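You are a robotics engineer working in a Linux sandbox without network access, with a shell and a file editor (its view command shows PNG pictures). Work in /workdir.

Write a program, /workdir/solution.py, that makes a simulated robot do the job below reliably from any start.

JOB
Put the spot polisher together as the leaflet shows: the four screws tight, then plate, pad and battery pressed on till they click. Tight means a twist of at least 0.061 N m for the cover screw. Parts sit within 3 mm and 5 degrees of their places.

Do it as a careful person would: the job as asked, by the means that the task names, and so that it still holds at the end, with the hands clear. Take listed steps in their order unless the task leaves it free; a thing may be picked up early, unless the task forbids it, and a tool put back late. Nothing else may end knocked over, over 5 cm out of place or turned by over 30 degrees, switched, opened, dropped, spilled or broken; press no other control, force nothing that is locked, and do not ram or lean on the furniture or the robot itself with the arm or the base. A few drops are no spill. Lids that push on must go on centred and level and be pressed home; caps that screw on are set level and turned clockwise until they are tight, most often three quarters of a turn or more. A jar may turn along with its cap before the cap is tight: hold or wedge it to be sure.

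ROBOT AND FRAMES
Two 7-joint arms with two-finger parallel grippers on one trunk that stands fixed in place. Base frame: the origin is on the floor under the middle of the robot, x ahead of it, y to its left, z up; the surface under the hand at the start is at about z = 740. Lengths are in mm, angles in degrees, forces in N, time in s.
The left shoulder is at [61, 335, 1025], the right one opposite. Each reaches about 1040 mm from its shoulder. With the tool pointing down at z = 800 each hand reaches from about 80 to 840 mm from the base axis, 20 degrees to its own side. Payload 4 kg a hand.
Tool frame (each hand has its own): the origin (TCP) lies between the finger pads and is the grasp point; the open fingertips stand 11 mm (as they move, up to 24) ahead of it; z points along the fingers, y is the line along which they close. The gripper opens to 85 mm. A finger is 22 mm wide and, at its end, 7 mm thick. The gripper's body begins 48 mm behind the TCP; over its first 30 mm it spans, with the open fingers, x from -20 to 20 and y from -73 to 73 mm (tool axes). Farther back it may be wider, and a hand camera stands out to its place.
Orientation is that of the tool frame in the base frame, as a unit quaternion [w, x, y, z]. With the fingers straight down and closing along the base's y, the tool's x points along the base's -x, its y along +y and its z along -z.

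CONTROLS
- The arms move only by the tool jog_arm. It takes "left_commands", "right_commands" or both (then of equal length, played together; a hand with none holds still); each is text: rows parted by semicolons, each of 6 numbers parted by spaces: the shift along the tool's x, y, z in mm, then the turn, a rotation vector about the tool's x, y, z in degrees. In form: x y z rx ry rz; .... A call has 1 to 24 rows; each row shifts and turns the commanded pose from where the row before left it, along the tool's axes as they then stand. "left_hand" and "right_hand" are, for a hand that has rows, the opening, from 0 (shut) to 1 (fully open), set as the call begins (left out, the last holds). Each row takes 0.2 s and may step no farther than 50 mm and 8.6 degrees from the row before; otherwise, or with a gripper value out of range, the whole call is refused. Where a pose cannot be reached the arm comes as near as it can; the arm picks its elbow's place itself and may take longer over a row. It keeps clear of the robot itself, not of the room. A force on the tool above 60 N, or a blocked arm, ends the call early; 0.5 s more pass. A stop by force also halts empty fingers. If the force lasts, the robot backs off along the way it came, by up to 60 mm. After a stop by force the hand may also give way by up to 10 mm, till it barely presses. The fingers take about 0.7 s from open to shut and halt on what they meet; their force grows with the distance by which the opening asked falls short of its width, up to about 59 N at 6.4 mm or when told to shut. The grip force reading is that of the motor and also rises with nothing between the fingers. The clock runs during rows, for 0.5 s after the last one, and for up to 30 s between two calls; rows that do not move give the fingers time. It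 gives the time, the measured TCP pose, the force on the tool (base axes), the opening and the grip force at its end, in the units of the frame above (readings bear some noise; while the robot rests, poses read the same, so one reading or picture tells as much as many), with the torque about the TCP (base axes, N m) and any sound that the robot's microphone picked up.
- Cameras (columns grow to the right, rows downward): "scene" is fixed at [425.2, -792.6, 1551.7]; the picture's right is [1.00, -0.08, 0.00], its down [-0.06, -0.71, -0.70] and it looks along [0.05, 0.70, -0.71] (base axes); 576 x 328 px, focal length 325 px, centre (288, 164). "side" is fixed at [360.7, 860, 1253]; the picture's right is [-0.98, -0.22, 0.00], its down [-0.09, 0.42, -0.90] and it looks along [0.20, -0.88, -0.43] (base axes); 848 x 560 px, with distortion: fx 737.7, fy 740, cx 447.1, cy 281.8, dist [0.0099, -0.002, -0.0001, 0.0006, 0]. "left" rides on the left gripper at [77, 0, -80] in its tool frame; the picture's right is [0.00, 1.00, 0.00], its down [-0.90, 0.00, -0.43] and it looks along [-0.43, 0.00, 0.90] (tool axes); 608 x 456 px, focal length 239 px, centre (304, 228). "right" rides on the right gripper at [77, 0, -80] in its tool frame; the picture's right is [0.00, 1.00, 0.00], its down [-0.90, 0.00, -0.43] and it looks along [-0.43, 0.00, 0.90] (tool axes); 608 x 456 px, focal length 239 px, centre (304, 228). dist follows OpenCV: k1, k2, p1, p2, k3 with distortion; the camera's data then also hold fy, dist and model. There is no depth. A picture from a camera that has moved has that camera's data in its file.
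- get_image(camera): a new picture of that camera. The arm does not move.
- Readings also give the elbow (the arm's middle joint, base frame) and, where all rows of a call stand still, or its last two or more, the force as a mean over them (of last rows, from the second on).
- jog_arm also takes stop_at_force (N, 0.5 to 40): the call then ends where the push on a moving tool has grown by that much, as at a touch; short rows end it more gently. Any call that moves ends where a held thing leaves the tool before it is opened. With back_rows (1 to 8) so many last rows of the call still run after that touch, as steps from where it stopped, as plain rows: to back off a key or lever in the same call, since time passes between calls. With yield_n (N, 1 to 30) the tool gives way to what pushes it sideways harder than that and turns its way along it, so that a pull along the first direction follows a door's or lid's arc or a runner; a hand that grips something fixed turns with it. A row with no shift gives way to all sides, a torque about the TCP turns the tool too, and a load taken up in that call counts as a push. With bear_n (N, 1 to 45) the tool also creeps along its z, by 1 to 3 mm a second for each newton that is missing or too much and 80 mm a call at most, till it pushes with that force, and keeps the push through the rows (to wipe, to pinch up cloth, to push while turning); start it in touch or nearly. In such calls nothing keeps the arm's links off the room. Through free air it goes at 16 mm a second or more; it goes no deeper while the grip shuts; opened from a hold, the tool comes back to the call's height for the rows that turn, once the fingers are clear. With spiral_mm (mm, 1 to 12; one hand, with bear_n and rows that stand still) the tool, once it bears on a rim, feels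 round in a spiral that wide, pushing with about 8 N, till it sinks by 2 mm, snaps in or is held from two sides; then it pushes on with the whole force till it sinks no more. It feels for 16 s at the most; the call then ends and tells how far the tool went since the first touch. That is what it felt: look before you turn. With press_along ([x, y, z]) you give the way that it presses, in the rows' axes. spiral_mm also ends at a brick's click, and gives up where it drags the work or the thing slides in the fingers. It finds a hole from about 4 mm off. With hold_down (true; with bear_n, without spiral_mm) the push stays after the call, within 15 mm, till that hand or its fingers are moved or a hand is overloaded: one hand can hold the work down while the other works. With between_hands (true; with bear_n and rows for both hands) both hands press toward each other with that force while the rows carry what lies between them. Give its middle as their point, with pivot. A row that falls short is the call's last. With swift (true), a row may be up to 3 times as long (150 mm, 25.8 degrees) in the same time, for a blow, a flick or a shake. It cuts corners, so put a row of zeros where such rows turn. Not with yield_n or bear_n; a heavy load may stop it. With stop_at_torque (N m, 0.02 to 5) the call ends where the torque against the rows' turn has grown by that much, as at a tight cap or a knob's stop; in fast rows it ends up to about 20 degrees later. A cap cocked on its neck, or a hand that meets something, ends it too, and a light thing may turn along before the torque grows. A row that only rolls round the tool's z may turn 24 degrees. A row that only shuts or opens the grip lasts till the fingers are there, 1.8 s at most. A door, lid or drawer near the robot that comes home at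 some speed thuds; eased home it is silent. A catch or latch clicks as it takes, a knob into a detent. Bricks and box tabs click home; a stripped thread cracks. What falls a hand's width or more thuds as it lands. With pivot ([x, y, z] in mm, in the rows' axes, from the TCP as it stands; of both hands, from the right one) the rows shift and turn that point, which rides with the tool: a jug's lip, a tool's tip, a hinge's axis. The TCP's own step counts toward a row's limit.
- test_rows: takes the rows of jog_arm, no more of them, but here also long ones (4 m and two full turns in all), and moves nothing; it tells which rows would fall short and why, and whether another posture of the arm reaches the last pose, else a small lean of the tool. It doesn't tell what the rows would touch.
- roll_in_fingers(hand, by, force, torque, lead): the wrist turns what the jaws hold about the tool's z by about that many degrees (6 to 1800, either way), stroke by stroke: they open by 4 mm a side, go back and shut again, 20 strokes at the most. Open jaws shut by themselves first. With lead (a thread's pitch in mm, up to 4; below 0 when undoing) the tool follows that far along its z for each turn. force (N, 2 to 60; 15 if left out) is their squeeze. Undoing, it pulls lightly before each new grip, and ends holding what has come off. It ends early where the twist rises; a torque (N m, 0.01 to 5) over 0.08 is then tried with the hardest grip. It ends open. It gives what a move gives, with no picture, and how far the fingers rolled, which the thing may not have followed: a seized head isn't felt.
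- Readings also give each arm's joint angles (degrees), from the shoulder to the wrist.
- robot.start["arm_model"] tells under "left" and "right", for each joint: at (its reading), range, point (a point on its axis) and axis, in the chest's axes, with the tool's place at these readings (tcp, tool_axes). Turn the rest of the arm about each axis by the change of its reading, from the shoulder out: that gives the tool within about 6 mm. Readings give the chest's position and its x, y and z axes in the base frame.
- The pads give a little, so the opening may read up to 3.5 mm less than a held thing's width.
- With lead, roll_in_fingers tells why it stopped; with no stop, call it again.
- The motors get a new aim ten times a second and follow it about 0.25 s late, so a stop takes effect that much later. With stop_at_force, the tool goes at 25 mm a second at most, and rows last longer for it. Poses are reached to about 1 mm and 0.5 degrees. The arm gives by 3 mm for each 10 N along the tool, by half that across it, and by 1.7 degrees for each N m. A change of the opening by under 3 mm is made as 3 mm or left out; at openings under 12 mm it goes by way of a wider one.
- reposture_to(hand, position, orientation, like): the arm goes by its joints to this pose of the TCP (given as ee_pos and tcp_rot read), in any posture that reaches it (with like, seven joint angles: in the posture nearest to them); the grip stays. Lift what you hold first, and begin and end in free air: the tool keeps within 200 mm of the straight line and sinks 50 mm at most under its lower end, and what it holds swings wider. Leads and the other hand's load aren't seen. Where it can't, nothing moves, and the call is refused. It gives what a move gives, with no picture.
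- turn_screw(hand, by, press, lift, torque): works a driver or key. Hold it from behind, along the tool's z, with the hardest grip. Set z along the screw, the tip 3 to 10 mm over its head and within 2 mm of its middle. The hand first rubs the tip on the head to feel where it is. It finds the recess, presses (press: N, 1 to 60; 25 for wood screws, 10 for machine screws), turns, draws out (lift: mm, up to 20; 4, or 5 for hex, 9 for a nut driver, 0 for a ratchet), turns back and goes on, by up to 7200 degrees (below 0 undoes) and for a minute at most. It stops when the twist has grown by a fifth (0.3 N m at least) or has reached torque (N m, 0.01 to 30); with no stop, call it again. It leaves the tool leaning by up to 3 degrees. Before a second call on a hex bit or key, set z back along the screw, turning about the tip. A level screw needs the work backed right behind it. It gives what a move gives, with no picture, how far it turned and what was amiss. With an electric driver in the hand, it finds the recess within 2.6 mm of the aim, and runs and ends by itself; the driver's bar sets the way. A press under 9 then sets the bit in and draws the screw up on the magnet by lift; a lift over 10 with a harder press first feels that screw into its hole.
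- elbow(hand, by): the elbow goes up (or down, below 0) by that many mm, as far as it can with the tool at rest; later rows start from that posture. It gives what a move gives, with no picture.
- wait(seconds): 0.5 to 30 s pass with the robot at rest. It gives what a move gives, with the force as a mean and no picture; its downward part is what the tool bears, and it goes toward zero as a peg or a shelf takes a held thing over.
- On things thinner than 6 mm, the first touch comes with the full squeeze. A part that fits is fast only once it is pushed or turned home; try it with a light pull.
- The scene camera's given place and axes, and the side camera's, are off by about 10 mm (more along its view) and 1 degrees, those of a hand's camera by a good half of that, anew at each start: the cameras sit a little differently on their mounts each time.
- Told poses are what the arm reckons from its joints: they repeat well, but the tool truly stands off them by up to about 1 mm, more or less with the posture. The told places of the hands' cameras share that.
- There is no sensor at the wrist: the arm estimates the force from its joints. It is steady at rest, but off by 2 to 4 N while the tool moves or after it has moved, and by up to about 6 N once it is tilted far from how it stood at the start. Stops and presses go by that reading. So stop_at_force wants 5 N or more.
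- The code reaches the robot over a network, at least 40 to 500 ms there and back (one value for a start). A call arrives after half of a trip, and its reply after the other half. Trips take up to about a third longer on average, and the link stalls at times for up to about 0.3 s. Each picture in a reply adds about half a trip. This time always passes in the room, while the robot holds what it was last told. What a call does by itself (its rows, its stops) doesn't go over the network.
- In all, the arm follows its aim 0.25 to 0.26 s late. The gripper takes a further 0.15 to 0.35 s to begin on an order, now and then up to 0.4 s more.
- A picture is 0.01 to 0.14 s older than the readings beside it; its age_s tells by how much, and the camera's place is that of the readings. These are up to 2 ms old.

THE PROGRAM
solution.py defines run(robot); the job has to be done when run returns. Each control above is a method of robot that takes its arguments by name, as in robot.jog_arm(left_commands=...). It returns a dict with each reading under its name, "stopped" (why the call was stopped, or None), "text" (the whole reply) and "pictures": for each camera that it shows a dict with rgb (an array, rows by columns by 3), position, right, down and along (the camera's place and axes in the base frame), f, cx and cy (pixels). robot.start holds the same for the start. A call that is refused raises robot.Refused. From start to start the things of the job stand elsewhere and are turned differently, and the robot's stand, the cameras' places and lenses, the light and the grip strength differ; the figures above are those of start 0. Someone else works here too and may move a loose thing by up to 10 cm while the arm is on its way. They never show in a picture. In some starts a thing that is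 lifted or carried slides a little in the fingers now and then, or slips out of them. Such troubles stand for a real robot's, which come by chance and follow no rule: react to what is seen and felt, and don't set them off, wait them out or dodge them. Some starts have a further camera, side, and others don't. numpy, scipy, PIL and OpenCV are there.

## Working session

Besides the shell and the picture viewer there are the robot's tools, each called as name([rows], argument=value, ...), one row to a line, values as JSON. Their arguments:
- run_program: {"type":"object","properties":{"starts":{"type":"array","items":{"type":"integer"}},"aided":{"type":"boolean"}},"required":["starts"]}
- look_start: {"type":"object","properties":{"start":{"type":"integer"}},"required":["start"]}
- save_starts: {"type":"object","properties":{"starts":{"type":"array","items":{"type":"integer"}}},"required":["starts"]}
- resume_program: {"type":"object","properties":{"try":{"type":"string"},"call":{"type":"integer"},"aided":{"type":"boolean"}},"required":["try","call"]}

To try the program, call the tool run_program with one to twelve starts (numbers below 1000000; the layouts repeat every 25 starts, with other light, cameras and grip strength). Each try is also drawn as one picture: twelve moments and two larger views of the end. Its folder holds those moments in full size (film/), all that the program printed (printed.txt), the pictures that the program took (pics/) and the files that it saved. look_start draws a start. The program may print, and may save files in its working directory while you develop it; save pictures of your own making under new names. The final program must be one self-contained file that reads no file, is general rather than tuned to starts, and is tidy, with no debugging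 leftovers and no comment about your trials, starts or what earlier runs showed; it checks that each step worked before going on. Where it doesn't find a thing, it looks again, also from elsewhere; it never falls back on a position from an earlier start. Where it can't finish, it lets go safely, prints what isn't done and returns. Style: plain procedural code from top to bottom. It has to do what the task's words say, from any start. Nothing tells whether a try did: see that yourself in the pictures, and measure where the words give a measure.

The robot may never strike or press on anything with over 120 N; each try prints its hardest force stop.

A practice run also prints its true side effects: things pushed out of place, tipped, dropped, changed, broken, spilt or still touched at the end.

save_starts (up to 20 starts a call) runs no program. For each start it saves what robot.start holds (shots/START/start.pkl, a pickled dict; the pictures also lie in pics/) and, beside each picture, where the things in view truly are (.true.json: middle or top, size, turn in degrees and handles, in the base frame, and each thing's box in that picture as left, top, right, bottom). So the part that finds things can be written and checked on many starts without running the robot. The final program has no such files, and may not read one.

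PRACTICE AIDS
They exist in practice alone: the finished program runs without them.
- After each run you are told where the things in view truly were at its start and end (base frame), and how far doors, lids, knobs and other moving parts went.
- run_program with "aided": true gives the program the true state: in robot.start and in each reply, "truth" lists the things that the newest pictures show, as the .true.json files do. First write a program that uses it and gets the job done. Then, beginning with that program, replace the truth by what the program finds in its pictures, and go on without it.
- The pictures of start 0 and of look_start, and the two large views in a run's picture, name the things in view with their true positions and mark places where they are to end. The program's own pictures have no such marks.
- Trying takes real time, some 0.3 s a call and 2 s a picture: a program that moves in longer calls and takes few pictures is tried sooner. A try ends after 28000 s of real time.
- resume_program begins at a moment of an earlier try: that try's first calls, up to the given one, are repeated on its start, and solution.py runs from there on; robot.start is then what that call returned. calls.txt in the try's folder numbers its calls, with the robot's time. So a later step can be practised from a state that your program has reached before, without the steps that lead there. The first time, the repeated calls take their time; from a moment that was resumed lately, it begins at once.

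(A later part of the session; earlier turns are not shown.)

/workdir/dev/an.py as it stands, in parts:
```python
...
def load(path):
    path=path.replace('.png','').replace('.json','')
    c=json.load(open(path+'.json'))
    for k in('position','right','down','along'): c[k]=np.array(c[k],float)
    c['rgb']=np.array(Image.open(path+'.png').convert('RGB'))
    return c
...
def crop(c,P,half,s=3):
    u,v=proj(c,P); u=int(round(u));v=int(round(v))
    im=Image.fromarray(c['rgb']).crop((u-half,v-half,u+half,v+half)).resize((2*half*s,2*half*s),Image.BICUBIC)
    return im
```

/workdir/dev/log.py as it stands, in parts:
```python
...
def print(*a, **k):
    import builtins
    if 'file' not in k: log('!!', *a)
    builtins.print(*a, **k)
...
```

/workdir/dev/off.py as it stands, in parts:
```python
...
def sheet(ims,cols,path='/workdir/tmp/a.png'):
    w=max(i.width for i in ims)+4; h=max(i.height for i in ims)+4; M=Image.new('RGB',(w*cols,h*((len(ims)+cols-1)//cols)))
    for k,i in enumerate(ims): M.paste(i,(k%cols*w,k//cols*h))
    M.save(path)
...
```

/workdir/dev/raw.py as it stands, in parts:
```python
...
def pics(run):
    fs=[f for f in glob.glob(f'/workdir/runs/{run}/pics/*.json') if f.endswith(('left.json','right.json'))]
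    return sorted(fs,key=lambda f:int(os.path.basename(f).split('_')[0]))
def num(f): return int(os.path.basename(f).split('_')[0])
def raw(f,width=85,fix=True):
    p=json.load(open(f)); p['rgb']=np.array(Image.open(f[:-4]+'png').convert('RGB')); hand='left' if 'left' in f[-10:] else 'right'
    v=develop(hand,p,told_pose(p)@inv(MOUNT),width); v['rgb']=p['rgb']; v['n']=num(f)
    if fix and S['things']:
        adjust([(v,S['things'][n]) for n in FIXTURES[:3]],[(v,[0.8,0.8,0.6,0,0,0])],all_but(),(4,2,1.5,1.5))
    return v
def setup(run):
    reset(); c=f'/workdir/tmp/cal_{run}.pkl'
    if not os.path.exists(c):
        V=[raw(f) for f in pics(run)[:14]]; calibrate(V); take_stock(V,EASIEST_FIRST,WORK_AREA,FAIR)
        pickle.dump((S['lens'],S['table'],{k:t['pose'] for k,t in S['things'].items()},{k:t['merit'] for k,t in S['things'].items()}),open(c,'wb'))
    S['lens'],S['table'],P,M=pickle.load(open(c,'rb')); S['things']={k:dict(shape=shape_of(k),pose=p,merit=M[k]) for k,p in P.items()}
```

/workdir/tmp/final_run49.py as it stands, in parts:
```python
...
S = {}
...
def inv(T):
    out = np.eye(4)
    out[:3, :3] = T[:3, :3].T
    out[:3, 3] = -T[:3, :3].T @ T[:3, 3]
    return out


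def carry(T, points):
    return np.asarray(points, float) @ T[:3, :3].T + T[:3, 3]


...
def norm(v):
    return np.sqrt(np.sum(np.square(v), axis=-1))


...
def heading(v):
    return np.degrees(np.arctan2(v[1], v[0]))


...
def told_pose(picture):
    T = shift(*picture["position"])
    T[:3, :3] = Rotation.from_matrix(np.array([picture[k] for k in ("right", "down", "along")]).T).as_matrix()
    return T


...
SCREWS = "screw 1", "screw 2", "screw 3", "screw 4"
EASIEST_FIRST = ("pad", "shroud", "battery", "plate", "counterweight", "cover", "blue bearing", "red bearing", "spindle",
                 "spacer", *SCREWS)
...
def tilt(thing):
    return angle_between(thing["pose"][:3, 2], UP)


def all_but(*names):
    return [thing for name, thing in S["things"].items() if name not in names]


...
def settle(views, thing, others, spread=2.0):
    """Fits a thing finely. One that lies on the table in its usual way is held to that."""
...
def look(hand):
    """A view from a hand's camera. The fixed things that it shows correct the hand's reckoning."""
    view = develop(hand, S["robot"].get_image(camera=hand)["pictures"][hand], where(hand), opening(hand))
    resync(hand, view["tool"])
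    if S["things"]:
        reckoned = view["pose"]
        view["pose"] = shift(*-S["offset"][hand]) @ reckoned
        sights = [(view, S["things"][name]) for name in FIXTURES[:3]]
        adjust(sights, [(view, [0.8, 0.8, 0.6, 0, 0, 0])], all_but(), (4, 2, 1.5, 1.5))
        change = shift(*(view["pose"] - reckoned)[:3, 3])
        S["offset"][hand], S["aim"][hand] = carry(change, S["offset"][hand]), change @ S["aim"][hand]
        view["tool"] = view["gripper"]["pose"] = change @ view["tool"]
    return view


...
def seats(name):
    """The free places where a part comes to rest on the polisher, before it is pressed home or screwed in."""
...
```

run_program(starts=[2134,4143,6122,3001,2541,7182,8329,5556])

```text
start 2134: the program ran to its end; ended at 2444 s after 1031 calls; force stops 0; side effects: none; picture: runs/049_start2134/film.png
truly, at the start (base frame, mm): small red bearing middle [663.0, 353.0, 746.0], turned -107.0 degrees; spindle gear middle [501.0, -171.0, 780.0], turned -27.0 degrees; gear cover middle [690.0, 424.0, 751.0], turned 7.0 degrees; large blue bearing middle [759.0, 275.0, 747.0], turned -16.0 degrees; spindle spacer middle [528.0, 102.0, 744.0], turned -113.0 degrees; brass counterweight middle [760.0, 148.0, 746.0], turned 136.0 degrees; head shroud middle [501.0, 247.0, 761.0], turned 95.0 degrees; cover screw middle [605.0, -335.0, 743.0], turned 18.0 degrees; cover screw middle [809.0, -74.0, 743.0], turned 4.0 degrees; cover screw middle [777.0, -305.0, 743.0], turned 84.0 degrees; backing plate middle [903.0, 369.0, 755.0], turned -16.0 degrees; spot pad middle [481.0, -19.0, 751.0], turned 147.0 degrees; slim battery pack middle [830.0, -194.0, 771.0], turned 162.0 degrees; tee hex key middle [655.0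, -245.0, 797.0], turned -90.0 degrees
truly, at the end (base frame, mm): small red bearing middle [630.0, 190.0, 788.0], turned -99.0 degrees; spindle gear middle [630.0, 190.0, 825.0], turned 60.0 degrees; gear cover middle [630.0, 190.0, 814.0], turned 0.0 degrees; large blue bearing middle [630.0, 190.0, 825.0], turned 44.0 degrees; spindle spacer middle [630.0, 190.0, 836.0], turned -29.0 degrees; brass counterweight middle [630.0, 185.0, 847.0], turned -90.0 degrees; head shroud middle [630.0, 190.0, 830.0], turned -148.0 degrees; cover screw middle [657.0, 163.0, 802.0], turned -144.0 degrees; cover screw middle [603.0, 217.0, 802.0], turned -20.0 degrees; cover screw middle [603.0, 163.0, 802.0], turned -141.0 degrees; backing plate middle [630.0, 190.0, 869.0], turned 29.0 degrees; spot pad middle [630.0, 190.0, 889.0], turned 40.0 degrees; slim battery pack middle [630.0, -30.0, 809.0], turned 90.0 degrees; tee hex key middle [655.0, -245.0, 797.0], turned -90.0 degrees
the screw 4 slipped out; trying again
The spot polisher is assembled.

start 4143: the program ran to its end; ended at 2252 s after 984 calls; force stops 0; side effects: none; picture: runs/049_start4143/film.png
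truly, at the start (base frame, mm): small red bearing middle [771.0, 197.0, 746.0], turned -176.0 degrees; spindle gear middle [711.0, -75.0, 780.0], turned 105.0 degrees; gear cover middle [767.0, 123.0, 751.0], turned 15.0 degrees; large blue bearing middle [530.0, 435.0, 747.0], turned -31.0 degrees; spindle spacer middle [638.0, 312.0, 744.0], turned 39.0 degrees; brass counterweight middle [616.0, 207.0, 746.0], turned -47.0 degrees; head shroud middle [497.0, 115.0, 761.0], turned -167.0 degrees; cover screw middle [442.0, -216.0, 743.0], turned -175.0 degrees; cover screw middle [520.0, -236.0, 743.0], turned 99.0 degrees; cover screw middle [519.0, -162.0, 743.0], turned -157.0 degrees; cover screw middle [756.0, -141.0, 743.0], turned 141.0 degrees; backing plate middle [506.0, -97.0, 755.0], turned 139.0 degrees; spot pad middle [855.0, -307.0, 751.0], turned -17.0 degrees; slim battery pack middle [701.0, -322.0, 769.0], turned 90.0 degrees; tee hex key middle [655.0, -345.0, 797.0], turned -90.0 degrees
truly, at the end (base frame, mm): small red bearing middle [630.0, 89.0, 788.0], turned -86.0 degrees; spindle gear middle [630.0, 90.0, 825.0], turned 141.0 degrees; gear cover middle [630.0, 90.0, 814.0], turned 0.0 degrees; large blue bearing middle [630.0, 90.0, 825.0], turned -32.0 degrees; spindle spacer middle [630.0, 90.0, 836.0], turned -78.0 degrees; brass counterweight middle [630.0, 85.0, 847.0], turned -91.0 degrees; head shroud middle [630.0, 90.0, 830.0], turned -141.0 degrees; cover screw middle [657.0, 63.0, 802.0], turned -102.0 degrees; cover screw middle [657.0, 117.0, 802.0], turned 11.0 degrees; cover screw middle [603.0, 117.0, 802.0], turned 85.0 degrees; cover screw middle [603.0, 63.0, 802.0], turned -107.0 degrees; backing plate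 middle [630.0, 90.0, 869.0], turned -115.0 degrees; spot pad middle [630.0, 90.0, 889.0], turned 0.0 degrees; slim battery pack middle [630.0, -130.0, 809.0], turned -90.0 degrees; tee hex key middle [655.0, -345.0, 797.0], turned -90.0 degrees
the red bearing slipped out; trying again
the screw 1 slipped out; trying again
the screw 2 slipped out; trying again
the blue bearing slipped out; trying again
the right arm was stopped: stopped in row 3 (right hand): the held thing left the tool; the commanded pose is now the measured one; trying again
The spot polisher is assembled.

start 6122: the program ran to its end; ended at 2187 s after 910 calls; force stops 0; side effects: none; picture: runs/049_start6122/film.png
truly, at the start (base frame, mm): small red bearing middle [759.0, 133.0, 746.0], turned 58.0 degrees; spindle gear middle [796.0, 12.0, 780.0], turned -53.0 degrees; gear cover middle [676.0, 131.0, 751.0], turned -160.0 degrees; large blue bearing middle [476.0, 16.0, 747.0], turned -90.0 degrees; spindle spacer middle [805.0, -201.0, 744.0], turned 175.0 degrees; brass counterweight middle [529.0, 204.0, 746.0], turned 64.0 degrees; head shroud middle [599.0, 296.0, 761.0], turned 54.0 degrees; cover screw middle [737.0, -13.0, 743.0], turned -2.0 degrees; cover screw middle [810.0, -272.0, 743.0], turned 18.0 degrees; cover screw middle [706.0, -341.0, 754.0], turned -151.0 degrees; cover screw middle [760.0, -185.0, 743.0], turned 17.0 degrees; backing plate middle [695.0, -82.0, 755.0], turned 149.0 degrees; spot pad middle [456.0, -138.0, 751.0], turned -8.0 degrees; slim battery pack middle [580.0, -495.0, 769.0], turned -78.0 degrees; tee hex key middle [605.0, -395.0, 797.0], turned -90.0 degrees
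truly, at the end (base frame, mm): small red bearing middle [580.0, 40.0, 788.0], turned 101.0 degrees; spindle gear middle [580.0, 40.0, 825.0], turned -100.0 degrees; gear cover middle [580.0, 40.0, 814.0], turned -180.0 degrees; large blue bearing middle [580.0, 40.0, 825.0], turned -72.0 degrees; spindle spacer middle [580.0, 40.0, 836.0], turned -124.0 degrees; brass counterweight middle [580.0, 36.0, 847.0], turned -86.0 degrees; head shroud middle [580.0, 40.0, 830.0], turned -51.0 degrees; cover screw middle [553.0, 13.0, 802.0], turned -100.0 degrees; cover screw middle [553.0, 67.0, 802.0], turned 100.0 degrees; cover screw middle [607.0, 67.0, 802.0], turned 40.0 degrees; cover screw middle [607.0, 13.0, 802.0], turned -71.0 degrees; backing plate middle [580.0, 40.0, 869.0], turned -169.0 degrees; spot pad middle [580.0, 40.0, 889.0], turned 48.0 degrees; slim battery pack middle [580.0, -180.0, 809.0], turned -90.0 degrees; tee hex key middle [605.0, -395.0, 797.0], turned -90.0 degrees
the shroud does not go onto its seat; trying again
the shroud slipped out; trying again
the left arm was stopped: stopped in row 2 (left hand): the held thing left the tool; the commanded pose is now the measured one; trying again
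The spot polisher is assembled.

start 3001: the program ran to its end; ended at 1820 s after 822 calls; force stops 0; side effects: none; picture: runs/049_start3001/film.png
truly, at the start (base frame, mm): small red bearing middle [717.0, 317.0, 746.0], turned 36.0 degrees; spindle gear middle [509.0, -341.0, 780.0], turned 142.0 degrees; gear cover middle [685.0, 204.0, 751.0], turned 32.0 degrees; large blue bearing middle [559.0, 210.0, 747.0], turned 30.0 degrees; spindle spacer middle [759.0, 70.0, 744.0], turned 55.0 degrees; brass counterweight middle [532.0, 350.0, 746.0], turned -146.0 degrees; head shroud middle [617.0, 337.0, 761.0], turned 40.0 degrees; cover screw middle [461.0, -109.0, 743.0], turned -138.0 degrees; cover screw middle [492.0, -8.0, 743.0], turned 149.0 degrees; cover screw middle [679.0, -384.0, 743.0], turned -94.0 degrees; cover screw middle [505.0, -103.0, 743.0], turned -144.0 degrees; backing plate middle [471.0, 92.0, 755.0], turned -112.0 degrees; spot pad middle [737.0, -60.0, 751.0], turned 104.0 degrees; slim battery pack middle [783.0, -291.0, 770.0], turned -15.0 degrees; tee hex key middle [605.0, -345.0, 797.0], turned -90.0 degrees
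truly, at the end (base frame, mm): small red bearing middle [580.0, 90.0, 788.0], turned -165.0 degrees; spindle gear middle [580.0, 90.0, 825.0], turned 138.0 degrees; gear cover middle [580.0, 90.0, 814.0], turned 90.0 degrees; large blue bearing middle [580.0, 90.0, 825.0], turned -33.0 degrees; spindle spacer middle [580.0, 90.0, 836.0], turned 34.0 degrees; brass counterweight middle [581.0, 85.0, 847.0], turned -92.0 degrees; head shroud middle [580.0, 90.0, 830.0], turned 16.0 degrees; cover screw middle [553.0, 63.0, 802.0], turned -146.0 degrees; cover screw middle [607.0, 117.0, 802.0], turned 51.0 degrees; cover screw middle [553.0, 117.0, 802.0], turned 100.0 degrees; cover screw middle [607.0, 63.0, 802.0], turned -120.0 degrees; backing plate middle [580.0, 90.0, 869.0], turned 21.0 degrees; spot pad middle [580.0, 90.0, 889.0], turned 102.0 degrees; slim battery pack middle [580.0, -130.0, 809.0], turned -90.0 degrees; tee hex key middle [605.0, -345.0, 797.0], turned -90.0 degrees
The spot polisher is assembled.

start 2541: the program ran to its end; ended at 1960 s after 848 calls; force stops 0; side effects: none; picture: runs/049_start2541/film.png
truly, at the start (base frame, mm): small red bearing middle [619.0, 339.0, 746.0], turned 158.0 degrees; spindle gear middle [820.0, 29.0, 780.0], turned 50.0 degrees; gear cover middle [532.0, 421.0, 751.0], turned -86.0 degrees; large blue bearing middle [773.0, 352.0, 747.0], turned 124.0 degrees; spindle spacer middle [731.0, 330.0, 744.0], turned -2.0 degrees; brass counterweight middle [531.0, 220.0, 746.0], turned 177.0 degrees; head shroud middle [500.0, 131.0, 761.0], turned 130.0 degrees; cover screw middle [553.0, -345.0, 743.0], turned -59.0 degrees; cover screw middle [786.0, -80.0, 743.0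], turned -50.0 degrees; cover screw middle [830.0, -52.0, 743.0], turned -96.0 degrees; cover screw middle [468.0, -109.0, 743.0], turned -62.0 degrees; backing plate middle [770.0, 221.0, 755.0], turned -131.0 degrees; spot pad middle [533.0, 19.0, 751.0], turned -59.0 degrees; slim battery pack middle [417.0, -177.0, 769.0], turned -132.0 degrees; tee hex key middle [655.0, -295.0, 797.0], turned -90.0 degrees
truly, at the end (base frame, mm): small red bearing middle [630.0, 139.0, 788.0], turned -73.0 degrees; spindle gear middle [630.0, 140.0, 825.0], turned 71.0 degrees; gear cover middle [630.0, 140.0, 814.0], turned 90.0 degrees; large blue bearing middle [630.0, 140.0, 825.0], turned 86.0 degrees; spindle spacer middle [630.0, 140.0, 836.0], turned 97.0 degrees; brass counterweight middle [630.0, 135.0, 847.0], turned -90.0 degrees; head shroud middle [630.0, 140.0, 830.0], turned -122.0 degrees; cover screw middle [603.0, 167.0, 802.0], turned 117.0 degrees; cover screw middle [603.0, 113.0, 802.0], turned -112.0 degrees; cover screw middle [657.0, 167.0, 802.0], turned 42.0 degrees; backing plate middle [630.0, 140.0, 869.0], turned -154.0 degrees; spot pad middle [630.0, 140.0, 889.0], turned -39.0 degrees; slim battery pack middle [630.0, -80.0, 809.0], turned 90.0 degrees; tee hex key middle [655.0, -295.0, 797.0], turned -90.0 degrees
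The spot polisher is assembled.

start 7182: the program ran to its end; ended at 2191 s after 861 calls; force stops 0; side effects: none; picture: runs/049_start7182/film.png
truly, at the start (base frame, mm): small red bearing middle [683.0, -44.0, 746.0], turned 158.0 degrees; spindle gear middle [657.0, 70.0, 776.0], turned 60.0 degrees; gear cover middle [698.0, 233.0, 751.0], turned 171.0 degrees; large blue bearing middle [786.0, 91.0, 747.0], turned 95.0 degrees; spindle spacer middle [602.0, 235.0, 744.0], turned -4.0 degrees; brass counterweight middle [499.0, 342.0, 746.0], turned 118.0 degrees; head shroud middle [365.0, 118.0, 761.0], turned 73.0 degrees; cover screw middle [429.0, 10.0, 743.0], turned -169.0 degrees; cover screw middle [768.0, -319.0, 743.0], turned -10.0 degrees; cover screw middle [454.0, -284.0, 743.0], turned 0.0 degrees; cover screw middle [605.0, -362.0, 743.0], turned -119.0 degrees; backing plate middle [770.0, -34.0, 755.0], turned -153.0 degrees; spot pad middle [534.0, 257.0, 751.0], turned -21.0 degrees; slim battery pack middle [494.0, -196.0, 769.0], turned -25.0 degrees; tee hex key middle [605.0, -295.0, 797.0], turned -90.0 degrees
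truly, at the end (base frame, mm): small red bearing middle [581.0, 140.0, 788.0], turned -21.0 degrees; spindle gear middle [580.0, 140.0, 825.0], turned 172.0 degrees; gear cover middle [580.0, 140.0, 814.0], turned -180.0 degrees; large blue bearing middle [580.0, 140.0, 825.0], turned 71.0 degrees; spindle spacer middle [580.0, 140.0, 836.0], turned -67.0 degrees; brass counterweight middle [580.0, 136.0, 847.0], turned -90.0 degrees; head shroud middle [580.0, 140.0, 830.0], turned 153.0 degrees; cover screw middle [553.0, 113.0, 802.0], turned -105.0 degrees; cover screw middle [607.0, 113.0, 802.0], turned -140.0 degrees; cover screw middle [607.0, 167.0, 802.0], turned 43.0 degrees; backing plate middle [580.0, 140.0, 869.0], turned -127.0 degrees; spot pad middle [580.0, 140.0, 889.0], turned -36.0 degrees; slim battery pack middle [580.0, -80.0, 809.0], turned -90.0 degrees; tee hex key middle [605.0, -295.0, 797.0], turned -90.0 degrees
the spindle does not go onto its seat; trying again
The spot polisher is assembled.

start 8329: the program ran to its end; ended at 2672 s after 1002 calls; force stops 0; side effects: none; picture: runs/049_start8329/film.png
truly, at the start (base frame, mm): small red bearing middle [458.0, -87.0, 746.0], turned -18.0 degrees; spindle gear middle [739.0, -192.0, 776.0], turned -7.0 degrees; gear cover middle [378.0, 184.0, 751.0], turned 4.0 degrees; large blue bearing middle [470.0, 95.0, 747.0], turned -138.0 degrees; spindle spacer middle [670.0, 277.0, 744.0], turned -140.0 degrees; brass counterweight middle [748.0, -134.0, 746.0], turned -136.0 degrees; head shroud middle [749.0, 165.0, 761.0], turned 152.0 degrees; cover screw middle [639.0, -307.0, 743.0], turned 0.0 degrees; cover screw middle [453.0, -31.0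, 743.0], turned 163.0 degrees; cover screw middle [811.0, -149.0, 743.0], turned -65.0 degrees; cover screw middle [778.0, -348.0, 743.0], turned 28.0 degrees; backing plate middle [623.0, -246.0, 755.0], turned 132.0 degrees; spot pad middle [675.0, 23.0, 751.0], turned 30.0 degrees; slim battery pack middle [368.0, -296.0, 769.0], turned -29.0 degrees; tee hex key middle [605.0, -395.0, 797.0], turned -90.0 degrees
truly, at the end (base frame, mm): small red bearing middle [580.0, 40.0, 788.0], turned 18.0 degrees; spindle gear middle [580.0, 40.0, 825.0], turned -27.0 degrees; gear cover middle [580.0, 40.0, 814.0], turned -180.0 degrees; large blue bearing middle [580.0, 40.0, 825.0], turned -105.0 degrees; spindle spacer middle [580.0, 40.0, 836.0], turned 2.0 degrees; brass counterweight middle [580.0, 35.0, 847.0], turned -88.0 degrees; head shroud middle [580.0, 40.0, 830.0], turned -1.0 degrees; cover screw middle [553.0, 13.0, 802.0], turned 152.0 degrees; cover screw middle [553.0, 67.0, 802.0], turned 118.0 degrees; cover screw middle [607.0, 67.0, 802.0], turned 4.0 degrees; cover screw middle [607.0, 13.0, 802.0], turned -113.0 degrees; backing plate middle [580.0, 40.0, 869.0], turned 1.0 degrees; spot pad middle [580.0, 40.0, 889.0], turned 164.0 degrees; slim battery pack middle [580.0, -180.0, 809.0], turned 90.0 degrees; tee hex key middle [605.0, -395.0, 797.0], turned -90.0 degrees
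the spindle does not go onto its seat; trying again
the screw 2 is no longer where it was; trying again
The spot polisher is assembled.

start 5556: the program ran to its end; ended at 2102 s after 877 calls; force stops 0; side effects: none; picture: runs/049_start5556/film.png
truly, at the start (base frame, mm): small red bearing middle [470.0, 331.0, 746.0], turned -142.0 degrees; spindle gear middle [799.0, -333.0, 780.0], turned -105.0 degrees; gear cover middle [807.0, 315.0, 751.0], turned 34.0 degrees; large blue bearing middle [523.0, 102.0, 747.0], turned -84.0 degrees; spindle spacer middle [819.0, 7.0, 744.0], turned -173.0 degrees; brass counterweight middle [504.0, 179.0, 746.0], turned -48.0 degrees; head shroud middle [372.0, 177.0, 761.0], turned 112.0 degrees; cover screw middle [531.0, -307.0, 743.0], turned -107.0 degrees; cover screw middle [499.0, -304.0, 743.0], turned 103.0 degrees; cover screw middle [476.0, -392.0, 743.0], turned 164.0 degrees; cover screw middle [778.0, 24.0, 743.0], turned 8.0 degrees; backing plate middle [466.0, -2.0, 755.0], turned 86.0 degrees; spot pad middle [718.0, 207.0, 751.0], turned -138.0 degrees; slim battery pack middle [822.0, -75.0, 769.0], turned -4.0 degrees; tee hex key middle [655.0, -295.0, 797.0], turned -90.0 degrees
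truly, at the end (base frame, mm): small red bearing middle [630.0, 140.0, 788.0], turned -12.0 degrees; spindle gear middle [630.0, 140.0, 825.0], turned -37.0 degrees; gear cover middle [630.0, 140.0, 814.0], turned 1.0 degrees; large blue bearing middle [630.0, 140.0, 825.0], turned -51.0 degrees; spindle spacer middle [631.0, 140.0, 836.0], turned 157.0 degrees; brass counterweight middle [630.0, 136.0, 847.0], turned -91.0 degrees; head shroud middle [630.0, 141.0, 830.0], turned 119.0 degrees; cover screw middle [657.0, 113.0, 802.0], turned -108.0 degrees; cover screw middle [603.0, 113.0, 802.0], turned -31.0 degrees; cover screw middle [657.0, 167.0, 802.0], turned 69.0 degrees; cover screw middle [603.0, 167.0, 802.0], turned 100.0 degrees; backing plate middle [630.0, 140.0, 869.0], turned 40.0 degrees; spot pad middle [630.0, 140.0, 889.0], turned 157.0 degrees; slim battery pack middle [630.0, -80.0, 809.0], turned 90.0 degrees; tee hex key middle [655.0, -295.0, 797.0], turned -90.0 degrees
The spot polisher is assembled.
```

```bash
cd /workdir; cat > tmp/v3.py <<'EOF'
exec(open('dev/raw.py').read())
import re
ims=[]
for run,H in (('049_start2134',(630,190)),('049_start2541',(630,140)),('049_start7182',(580,140))):
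    P=pics(run); got=[]
    for f in P:
        p=json.load(open(f)); T=told_pose(p)
        q=carry(inv(T),[(H[0]+a,H[1]+b,814) for a in (-27,27) for b in (-27,27)])
        uv=np.array([p['cx'],p['cy']])+p['f']*q[:,:2]/q[:,2:]
        off=norm(T[:2,3]-H)
        if (q[:,2]>60).all() and (uv>15).all() and (uv<(590,330)).all() and off<130 and q[:,2].mean()<230: got.append((num(f),f,uv,q[:,2].mean()))
    print(run,len(P),[g[0] for g in got][-40:])
    for n,f,uv,z in [got[k] for k in np.linspace(len(got)*0.55,len(got)-1,6).astype(int)]:
        c=uv.mean(0); r=int(239*62/z); im=Image.open(f[:-4]+'png').convert('RGB').crop((c[0]-r,c[1]-r,c[0]+r,c[1]+r)).resize((270,270),Image.BICUBIC)
        ImageDraw.Draw(im).text((3,3),'%s #%d'%(run[-4:],n),fill=(255,0,0)); ims.append(im)
sheet(ims,6)
EOF
python3 tmp/v3.py
```

```text
049_start2134 199 [643, 645, 667, 710, 735, 755, 799, 824, 837, 843, 845, 848, 865, 871, 873, 876, 892, 898, 900, 902, 919, 925, 927, 929, 942, 948, 950, 952, 954, 964, 967, 969, 988, 994, 996, 998, 1000, 1008, 1010, 1012]
049_start2541 169 [518, 520, 523, 579, 581, 583, 606, 627, 683, 689, 691, 694, 712, 718, 720, 722, 738, 744, 746, 748, 764, 770, 773, 775, 791, 798, 800, 802, 804, 815, 817, 819, 837, 842, 845, 847, 849, 857, 859, 861]
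049_start7182 171 [472, 530, 532, 534, 538, 596, 599, 662, 697, 703, 705, 707, 724, 730, 732, 734, 752, 757, 759, 761, 778, 784, 786, 788, 805, 813, 815, 817, 819, 831, 833, 835, 854, 860, 862, 864, 866, 874, 876, 878]
```

View /workdir/tmp/a.png

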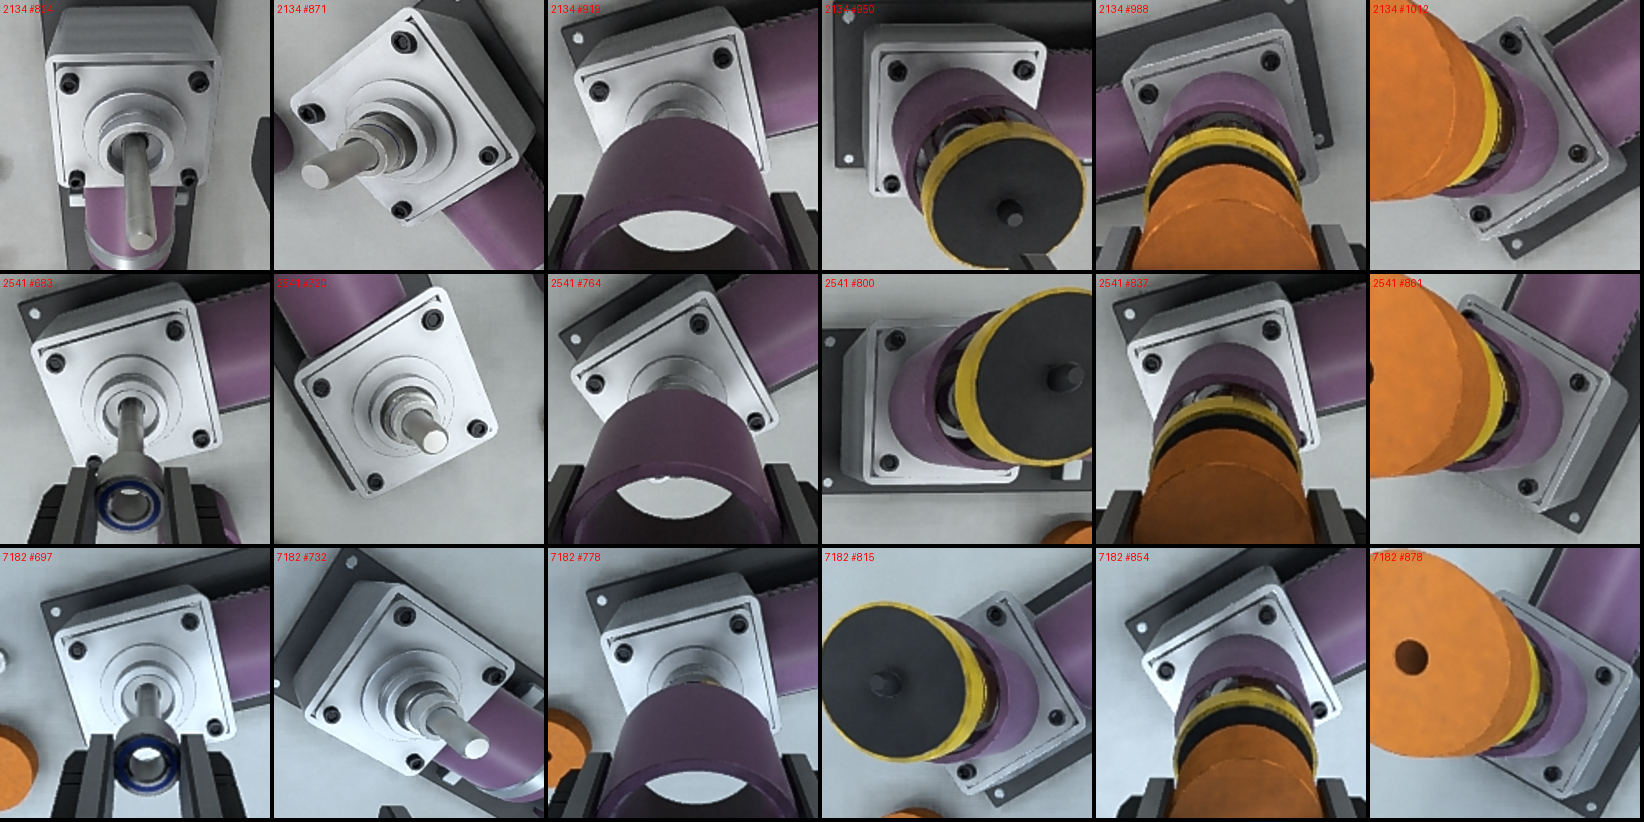

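View /workdir/runs/049_start6122/film.png

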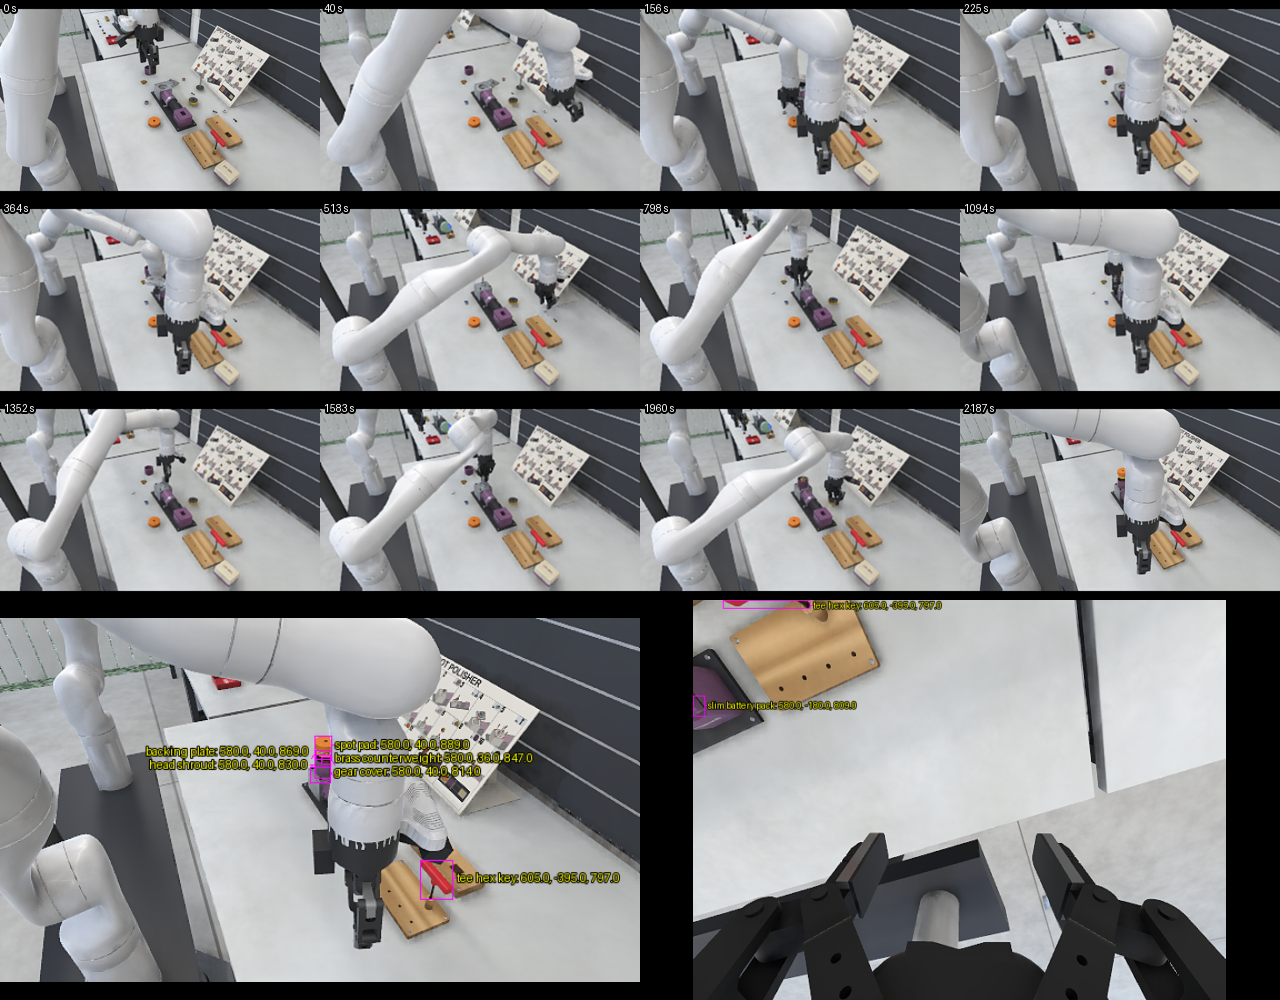

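```bash
cd /workdir; cat > tmp/v4.py <<'EOF'
exec(open('dev/raw.py').read())
run='049_start6122'; setup(run)
F={num(f):f for f in pics(run)}
B=S['things']['body']['pose']
for n in EASIEST_FIRST:
    if n in S['things'] and n not in ('counterweight','shroud','plate','pad','battery'): S['things'][n].update(pose=seats(n)[0],placed=True)
ims=[]
cw=S['things']['counterweight']; P=seats('counterweight')[0]
for n in [k for k in sorted(F) if k>690][:60]:
    p=json.load(open(F[n])); T=told_pose(p); q=carry(inv(T),P[:3,3]); uv=np.array([p['cx'],p['cy']])+p['f']*q[:2]/q[2]
    if q[2]>40 and q[2]<260 and (uv>15).all() and (uv<(590,420)).all():
        r=int(239*55/q[2]); im=Image.open(F[n][:-4]+'png').convert('RGB').crop((uv[0]-r,uv[1]-r,uv[0]+r,uv[1]+r)).resize((200,200),Image.BICUBIC)
        ImageDraw.Draw(im).text((3,3),'#%d'%n,fill=(255,0,0)); ims.append(im)
print(len(ims)); sheet(ims[:40],8)
EOF
python3 tmp/v4.py; grep -n "counterweight" src/15_shapes.py; grep -n -A12 '"shroud"' src/15_shapes.py | head -40
```

```text
31
232:    "counterweight": build(
237:    "shroud": build(
238-        [disc("purple", 0, 42, 27.9), hole(disc("purple", 0, 42, 24))], ["purple"], reversible=True,
239-        seat=shift(z=69), grips=[grip(56, 0, 42, [28])]),
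240-    "plate": build(
241-        [disc("black", 0, 13.5, 10), disc("yellow", 13.5, 22.5, 24.7), disc("black", 22.5, 23.7, 23.1),
242-         disc("black", 23.7, 31, 2.7)],
243-        ["yellow"], seat=shift(z=114), entry=5, click=1, press=(13, 23.7),
244-        grips=[grip(50, 13.5, 22.5, [18]), grip(5.6, 24, 31, [28])]),
245-    "pad": build(
246-        [disc("steel", 0, 3, 25.3), disc("orange", 3, 5.6, 26.5, rough=True), disc("orange", 5.6, 21.6, 27.9),
247-         hole(disc("black", 0, 21.6, 4.4))],
248-        ["orange"], seat=shift(z=137), click=2, press=(0, 21.6), soft=45, grips=[grip(56, 0, 21.6, [11])]),
249-    "battery": build(
```

View /workdir/tmp/a.png

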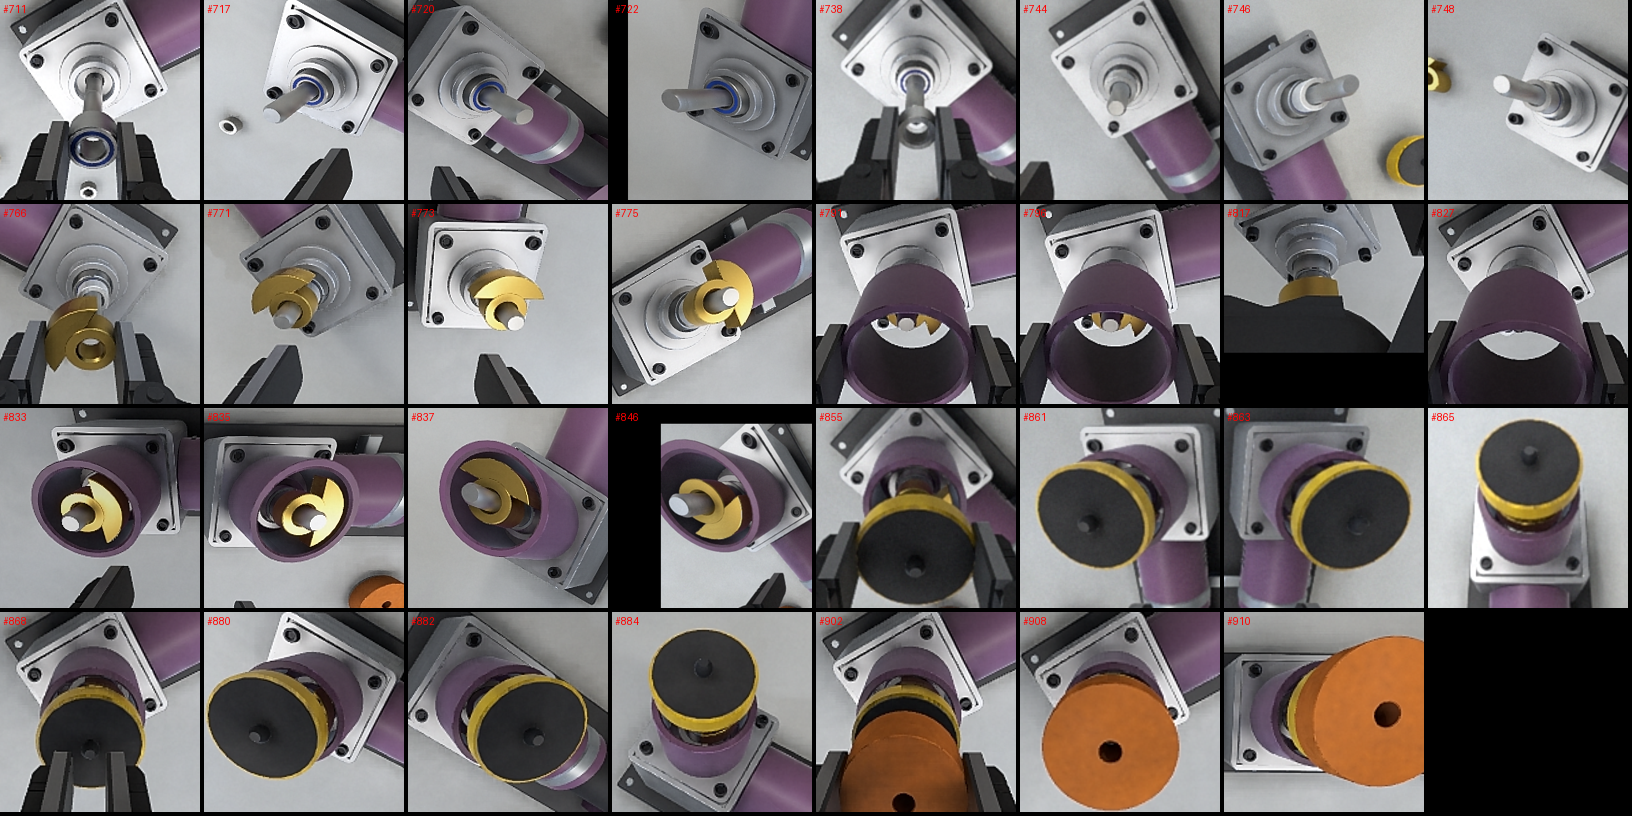

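```bash
cd /workdir; cat > tmp/v5.py <<'EOF'
exec(open('dev/raw.py').read())
run='049_start6122'; setup(run)
F={num(f):f for f in pics(run)}
for n in ('red bearing','spindle','cover',*SCREWS,'blue bearing','spacer'):
    if n in S['things']: S['things'][n].update(pose=seats(n)[0],placed=True)
P=seats('counterweight')[0]; cw=S['things']['counterweight']; cw['pose']=P
print('seat yaw %.1f'%heading(P[:3,0]))
for N in (771,773,775),(833,835,837):
    if N[0]>800: S['things']['shroud']['pose']=seats('shroud')[0]
    V=[raw(F[n]) for n in N]
    x=settle(V,dict(cw),all_but('counterweight'))
    print(N,'yaw %.1f'%heading(x['pose'][:3,0]),'tilt %.1f'%tilt(x),x['pose'][:3,3]-P[:3,3],'merit %.2f'%x['merit'])
EOF
python3 tmp/v5.py; sed -n 228,240p src/15_shapes.py; sed -n '776,832p' runs/049_start6122/calls.txt | tr '\n' ';' | sed 's/ s / /g; s/jog_arm/j/g; s/get_image/IMG/g'
```

```text
seat yaw -90.0
(771, 773, 775) yaw -89.8 tilt 1.1 [ 0.58  0.35 -0.43] merit 0.54
(833, 835, 837) yaw -87.1 tilt 1.2 [ 0.35  1.32 -0.3 ] merit 0.66
        seat=shift(z=78), drops=[1.5, 3], grips=[grip(22, 0, 13.5, [8.5])]),
    "spacer": build(
        [disc("steel", 0, 9, 8.9), hole(disc("steel", 0, 9, 5.2))], ["steel"], reversible=True,
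        seat=shift(z=92), grips=[grip(18, 0, 9, [4.5])]),
    "counterweight": build(
        [disc("brass", 0, 11.8, 19.8), hole(box("brass", 0, 11.8, 16, 24, -8)), disc("brass", 0, 11.8, 10.8),
         hole(disc("brass", 0, 11.8, 5.4))],
        ["brass"], turns=1, reversible=True, seat=shift(z=101) @ turn(z=-90),
        grips=[grip(31, 0, 11.8, [6], range(-120, -59, 15), 4.5), grip(31, 0, 11.8, [6], range(60, 121, 15), -4.5)]),
    "shroud": build(
        [disc("purple", 0, 42, 27.9), hole(disc("purple", 0, 42, 24))], ["purple"], reversible=True,
        seat=shift(z=69), grips=[grip(56, 0, 42, [28])]),
    "plate": build(
776 1923.9 j;777 1924.1 IMG;778 1927.9 j;779 1928.2 IMG;780 1934.2 j;781 1938.1 j;782 1938.4 IMG;783 1939.7 j;784 1942.0 j;785 1942.2 IMG;786 1943.5 j;787 1947.2 j;788 1947.4 IMG;789 1951.7 j;790 1955.0 j;791 1955.2 IMG;792 1958.1 j;793 1960.1 j;794 1961.8 j;795 1965.6 j;796 1965.8 IMG;797 1967.2 j;798 1970.3 j;799 1971.7 j;800 1973.4 j;801 1976.6 j;802 1976.8 IMG;803 1979.6 j;804 1979.8 IMG;805 1982.9 j;806 1983.1 IMG;807 1990.5 j;808 1995.4 j;809 1995.7 IMG;810 1997.5 j;811 1998.8 j;812 2000.1 j;813 2001.4 j;814 2002.8 j;815 2004.1 j;816 2005.4 j;817 2006.7 j;818 2008.0 j;819 2010.4 j;820 2014.4 j;821 2014.6 IMG;822 2017.3 j;823 2017.5 IMG;824 2020.6 j;825 2020.9 IMG;826 2025.8 j;827 2026.0 IMG;828 2027.3 j;829 2030.6 j;830 2030.8 IMG;831 2032.2 j;832 2035.2 j;
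```

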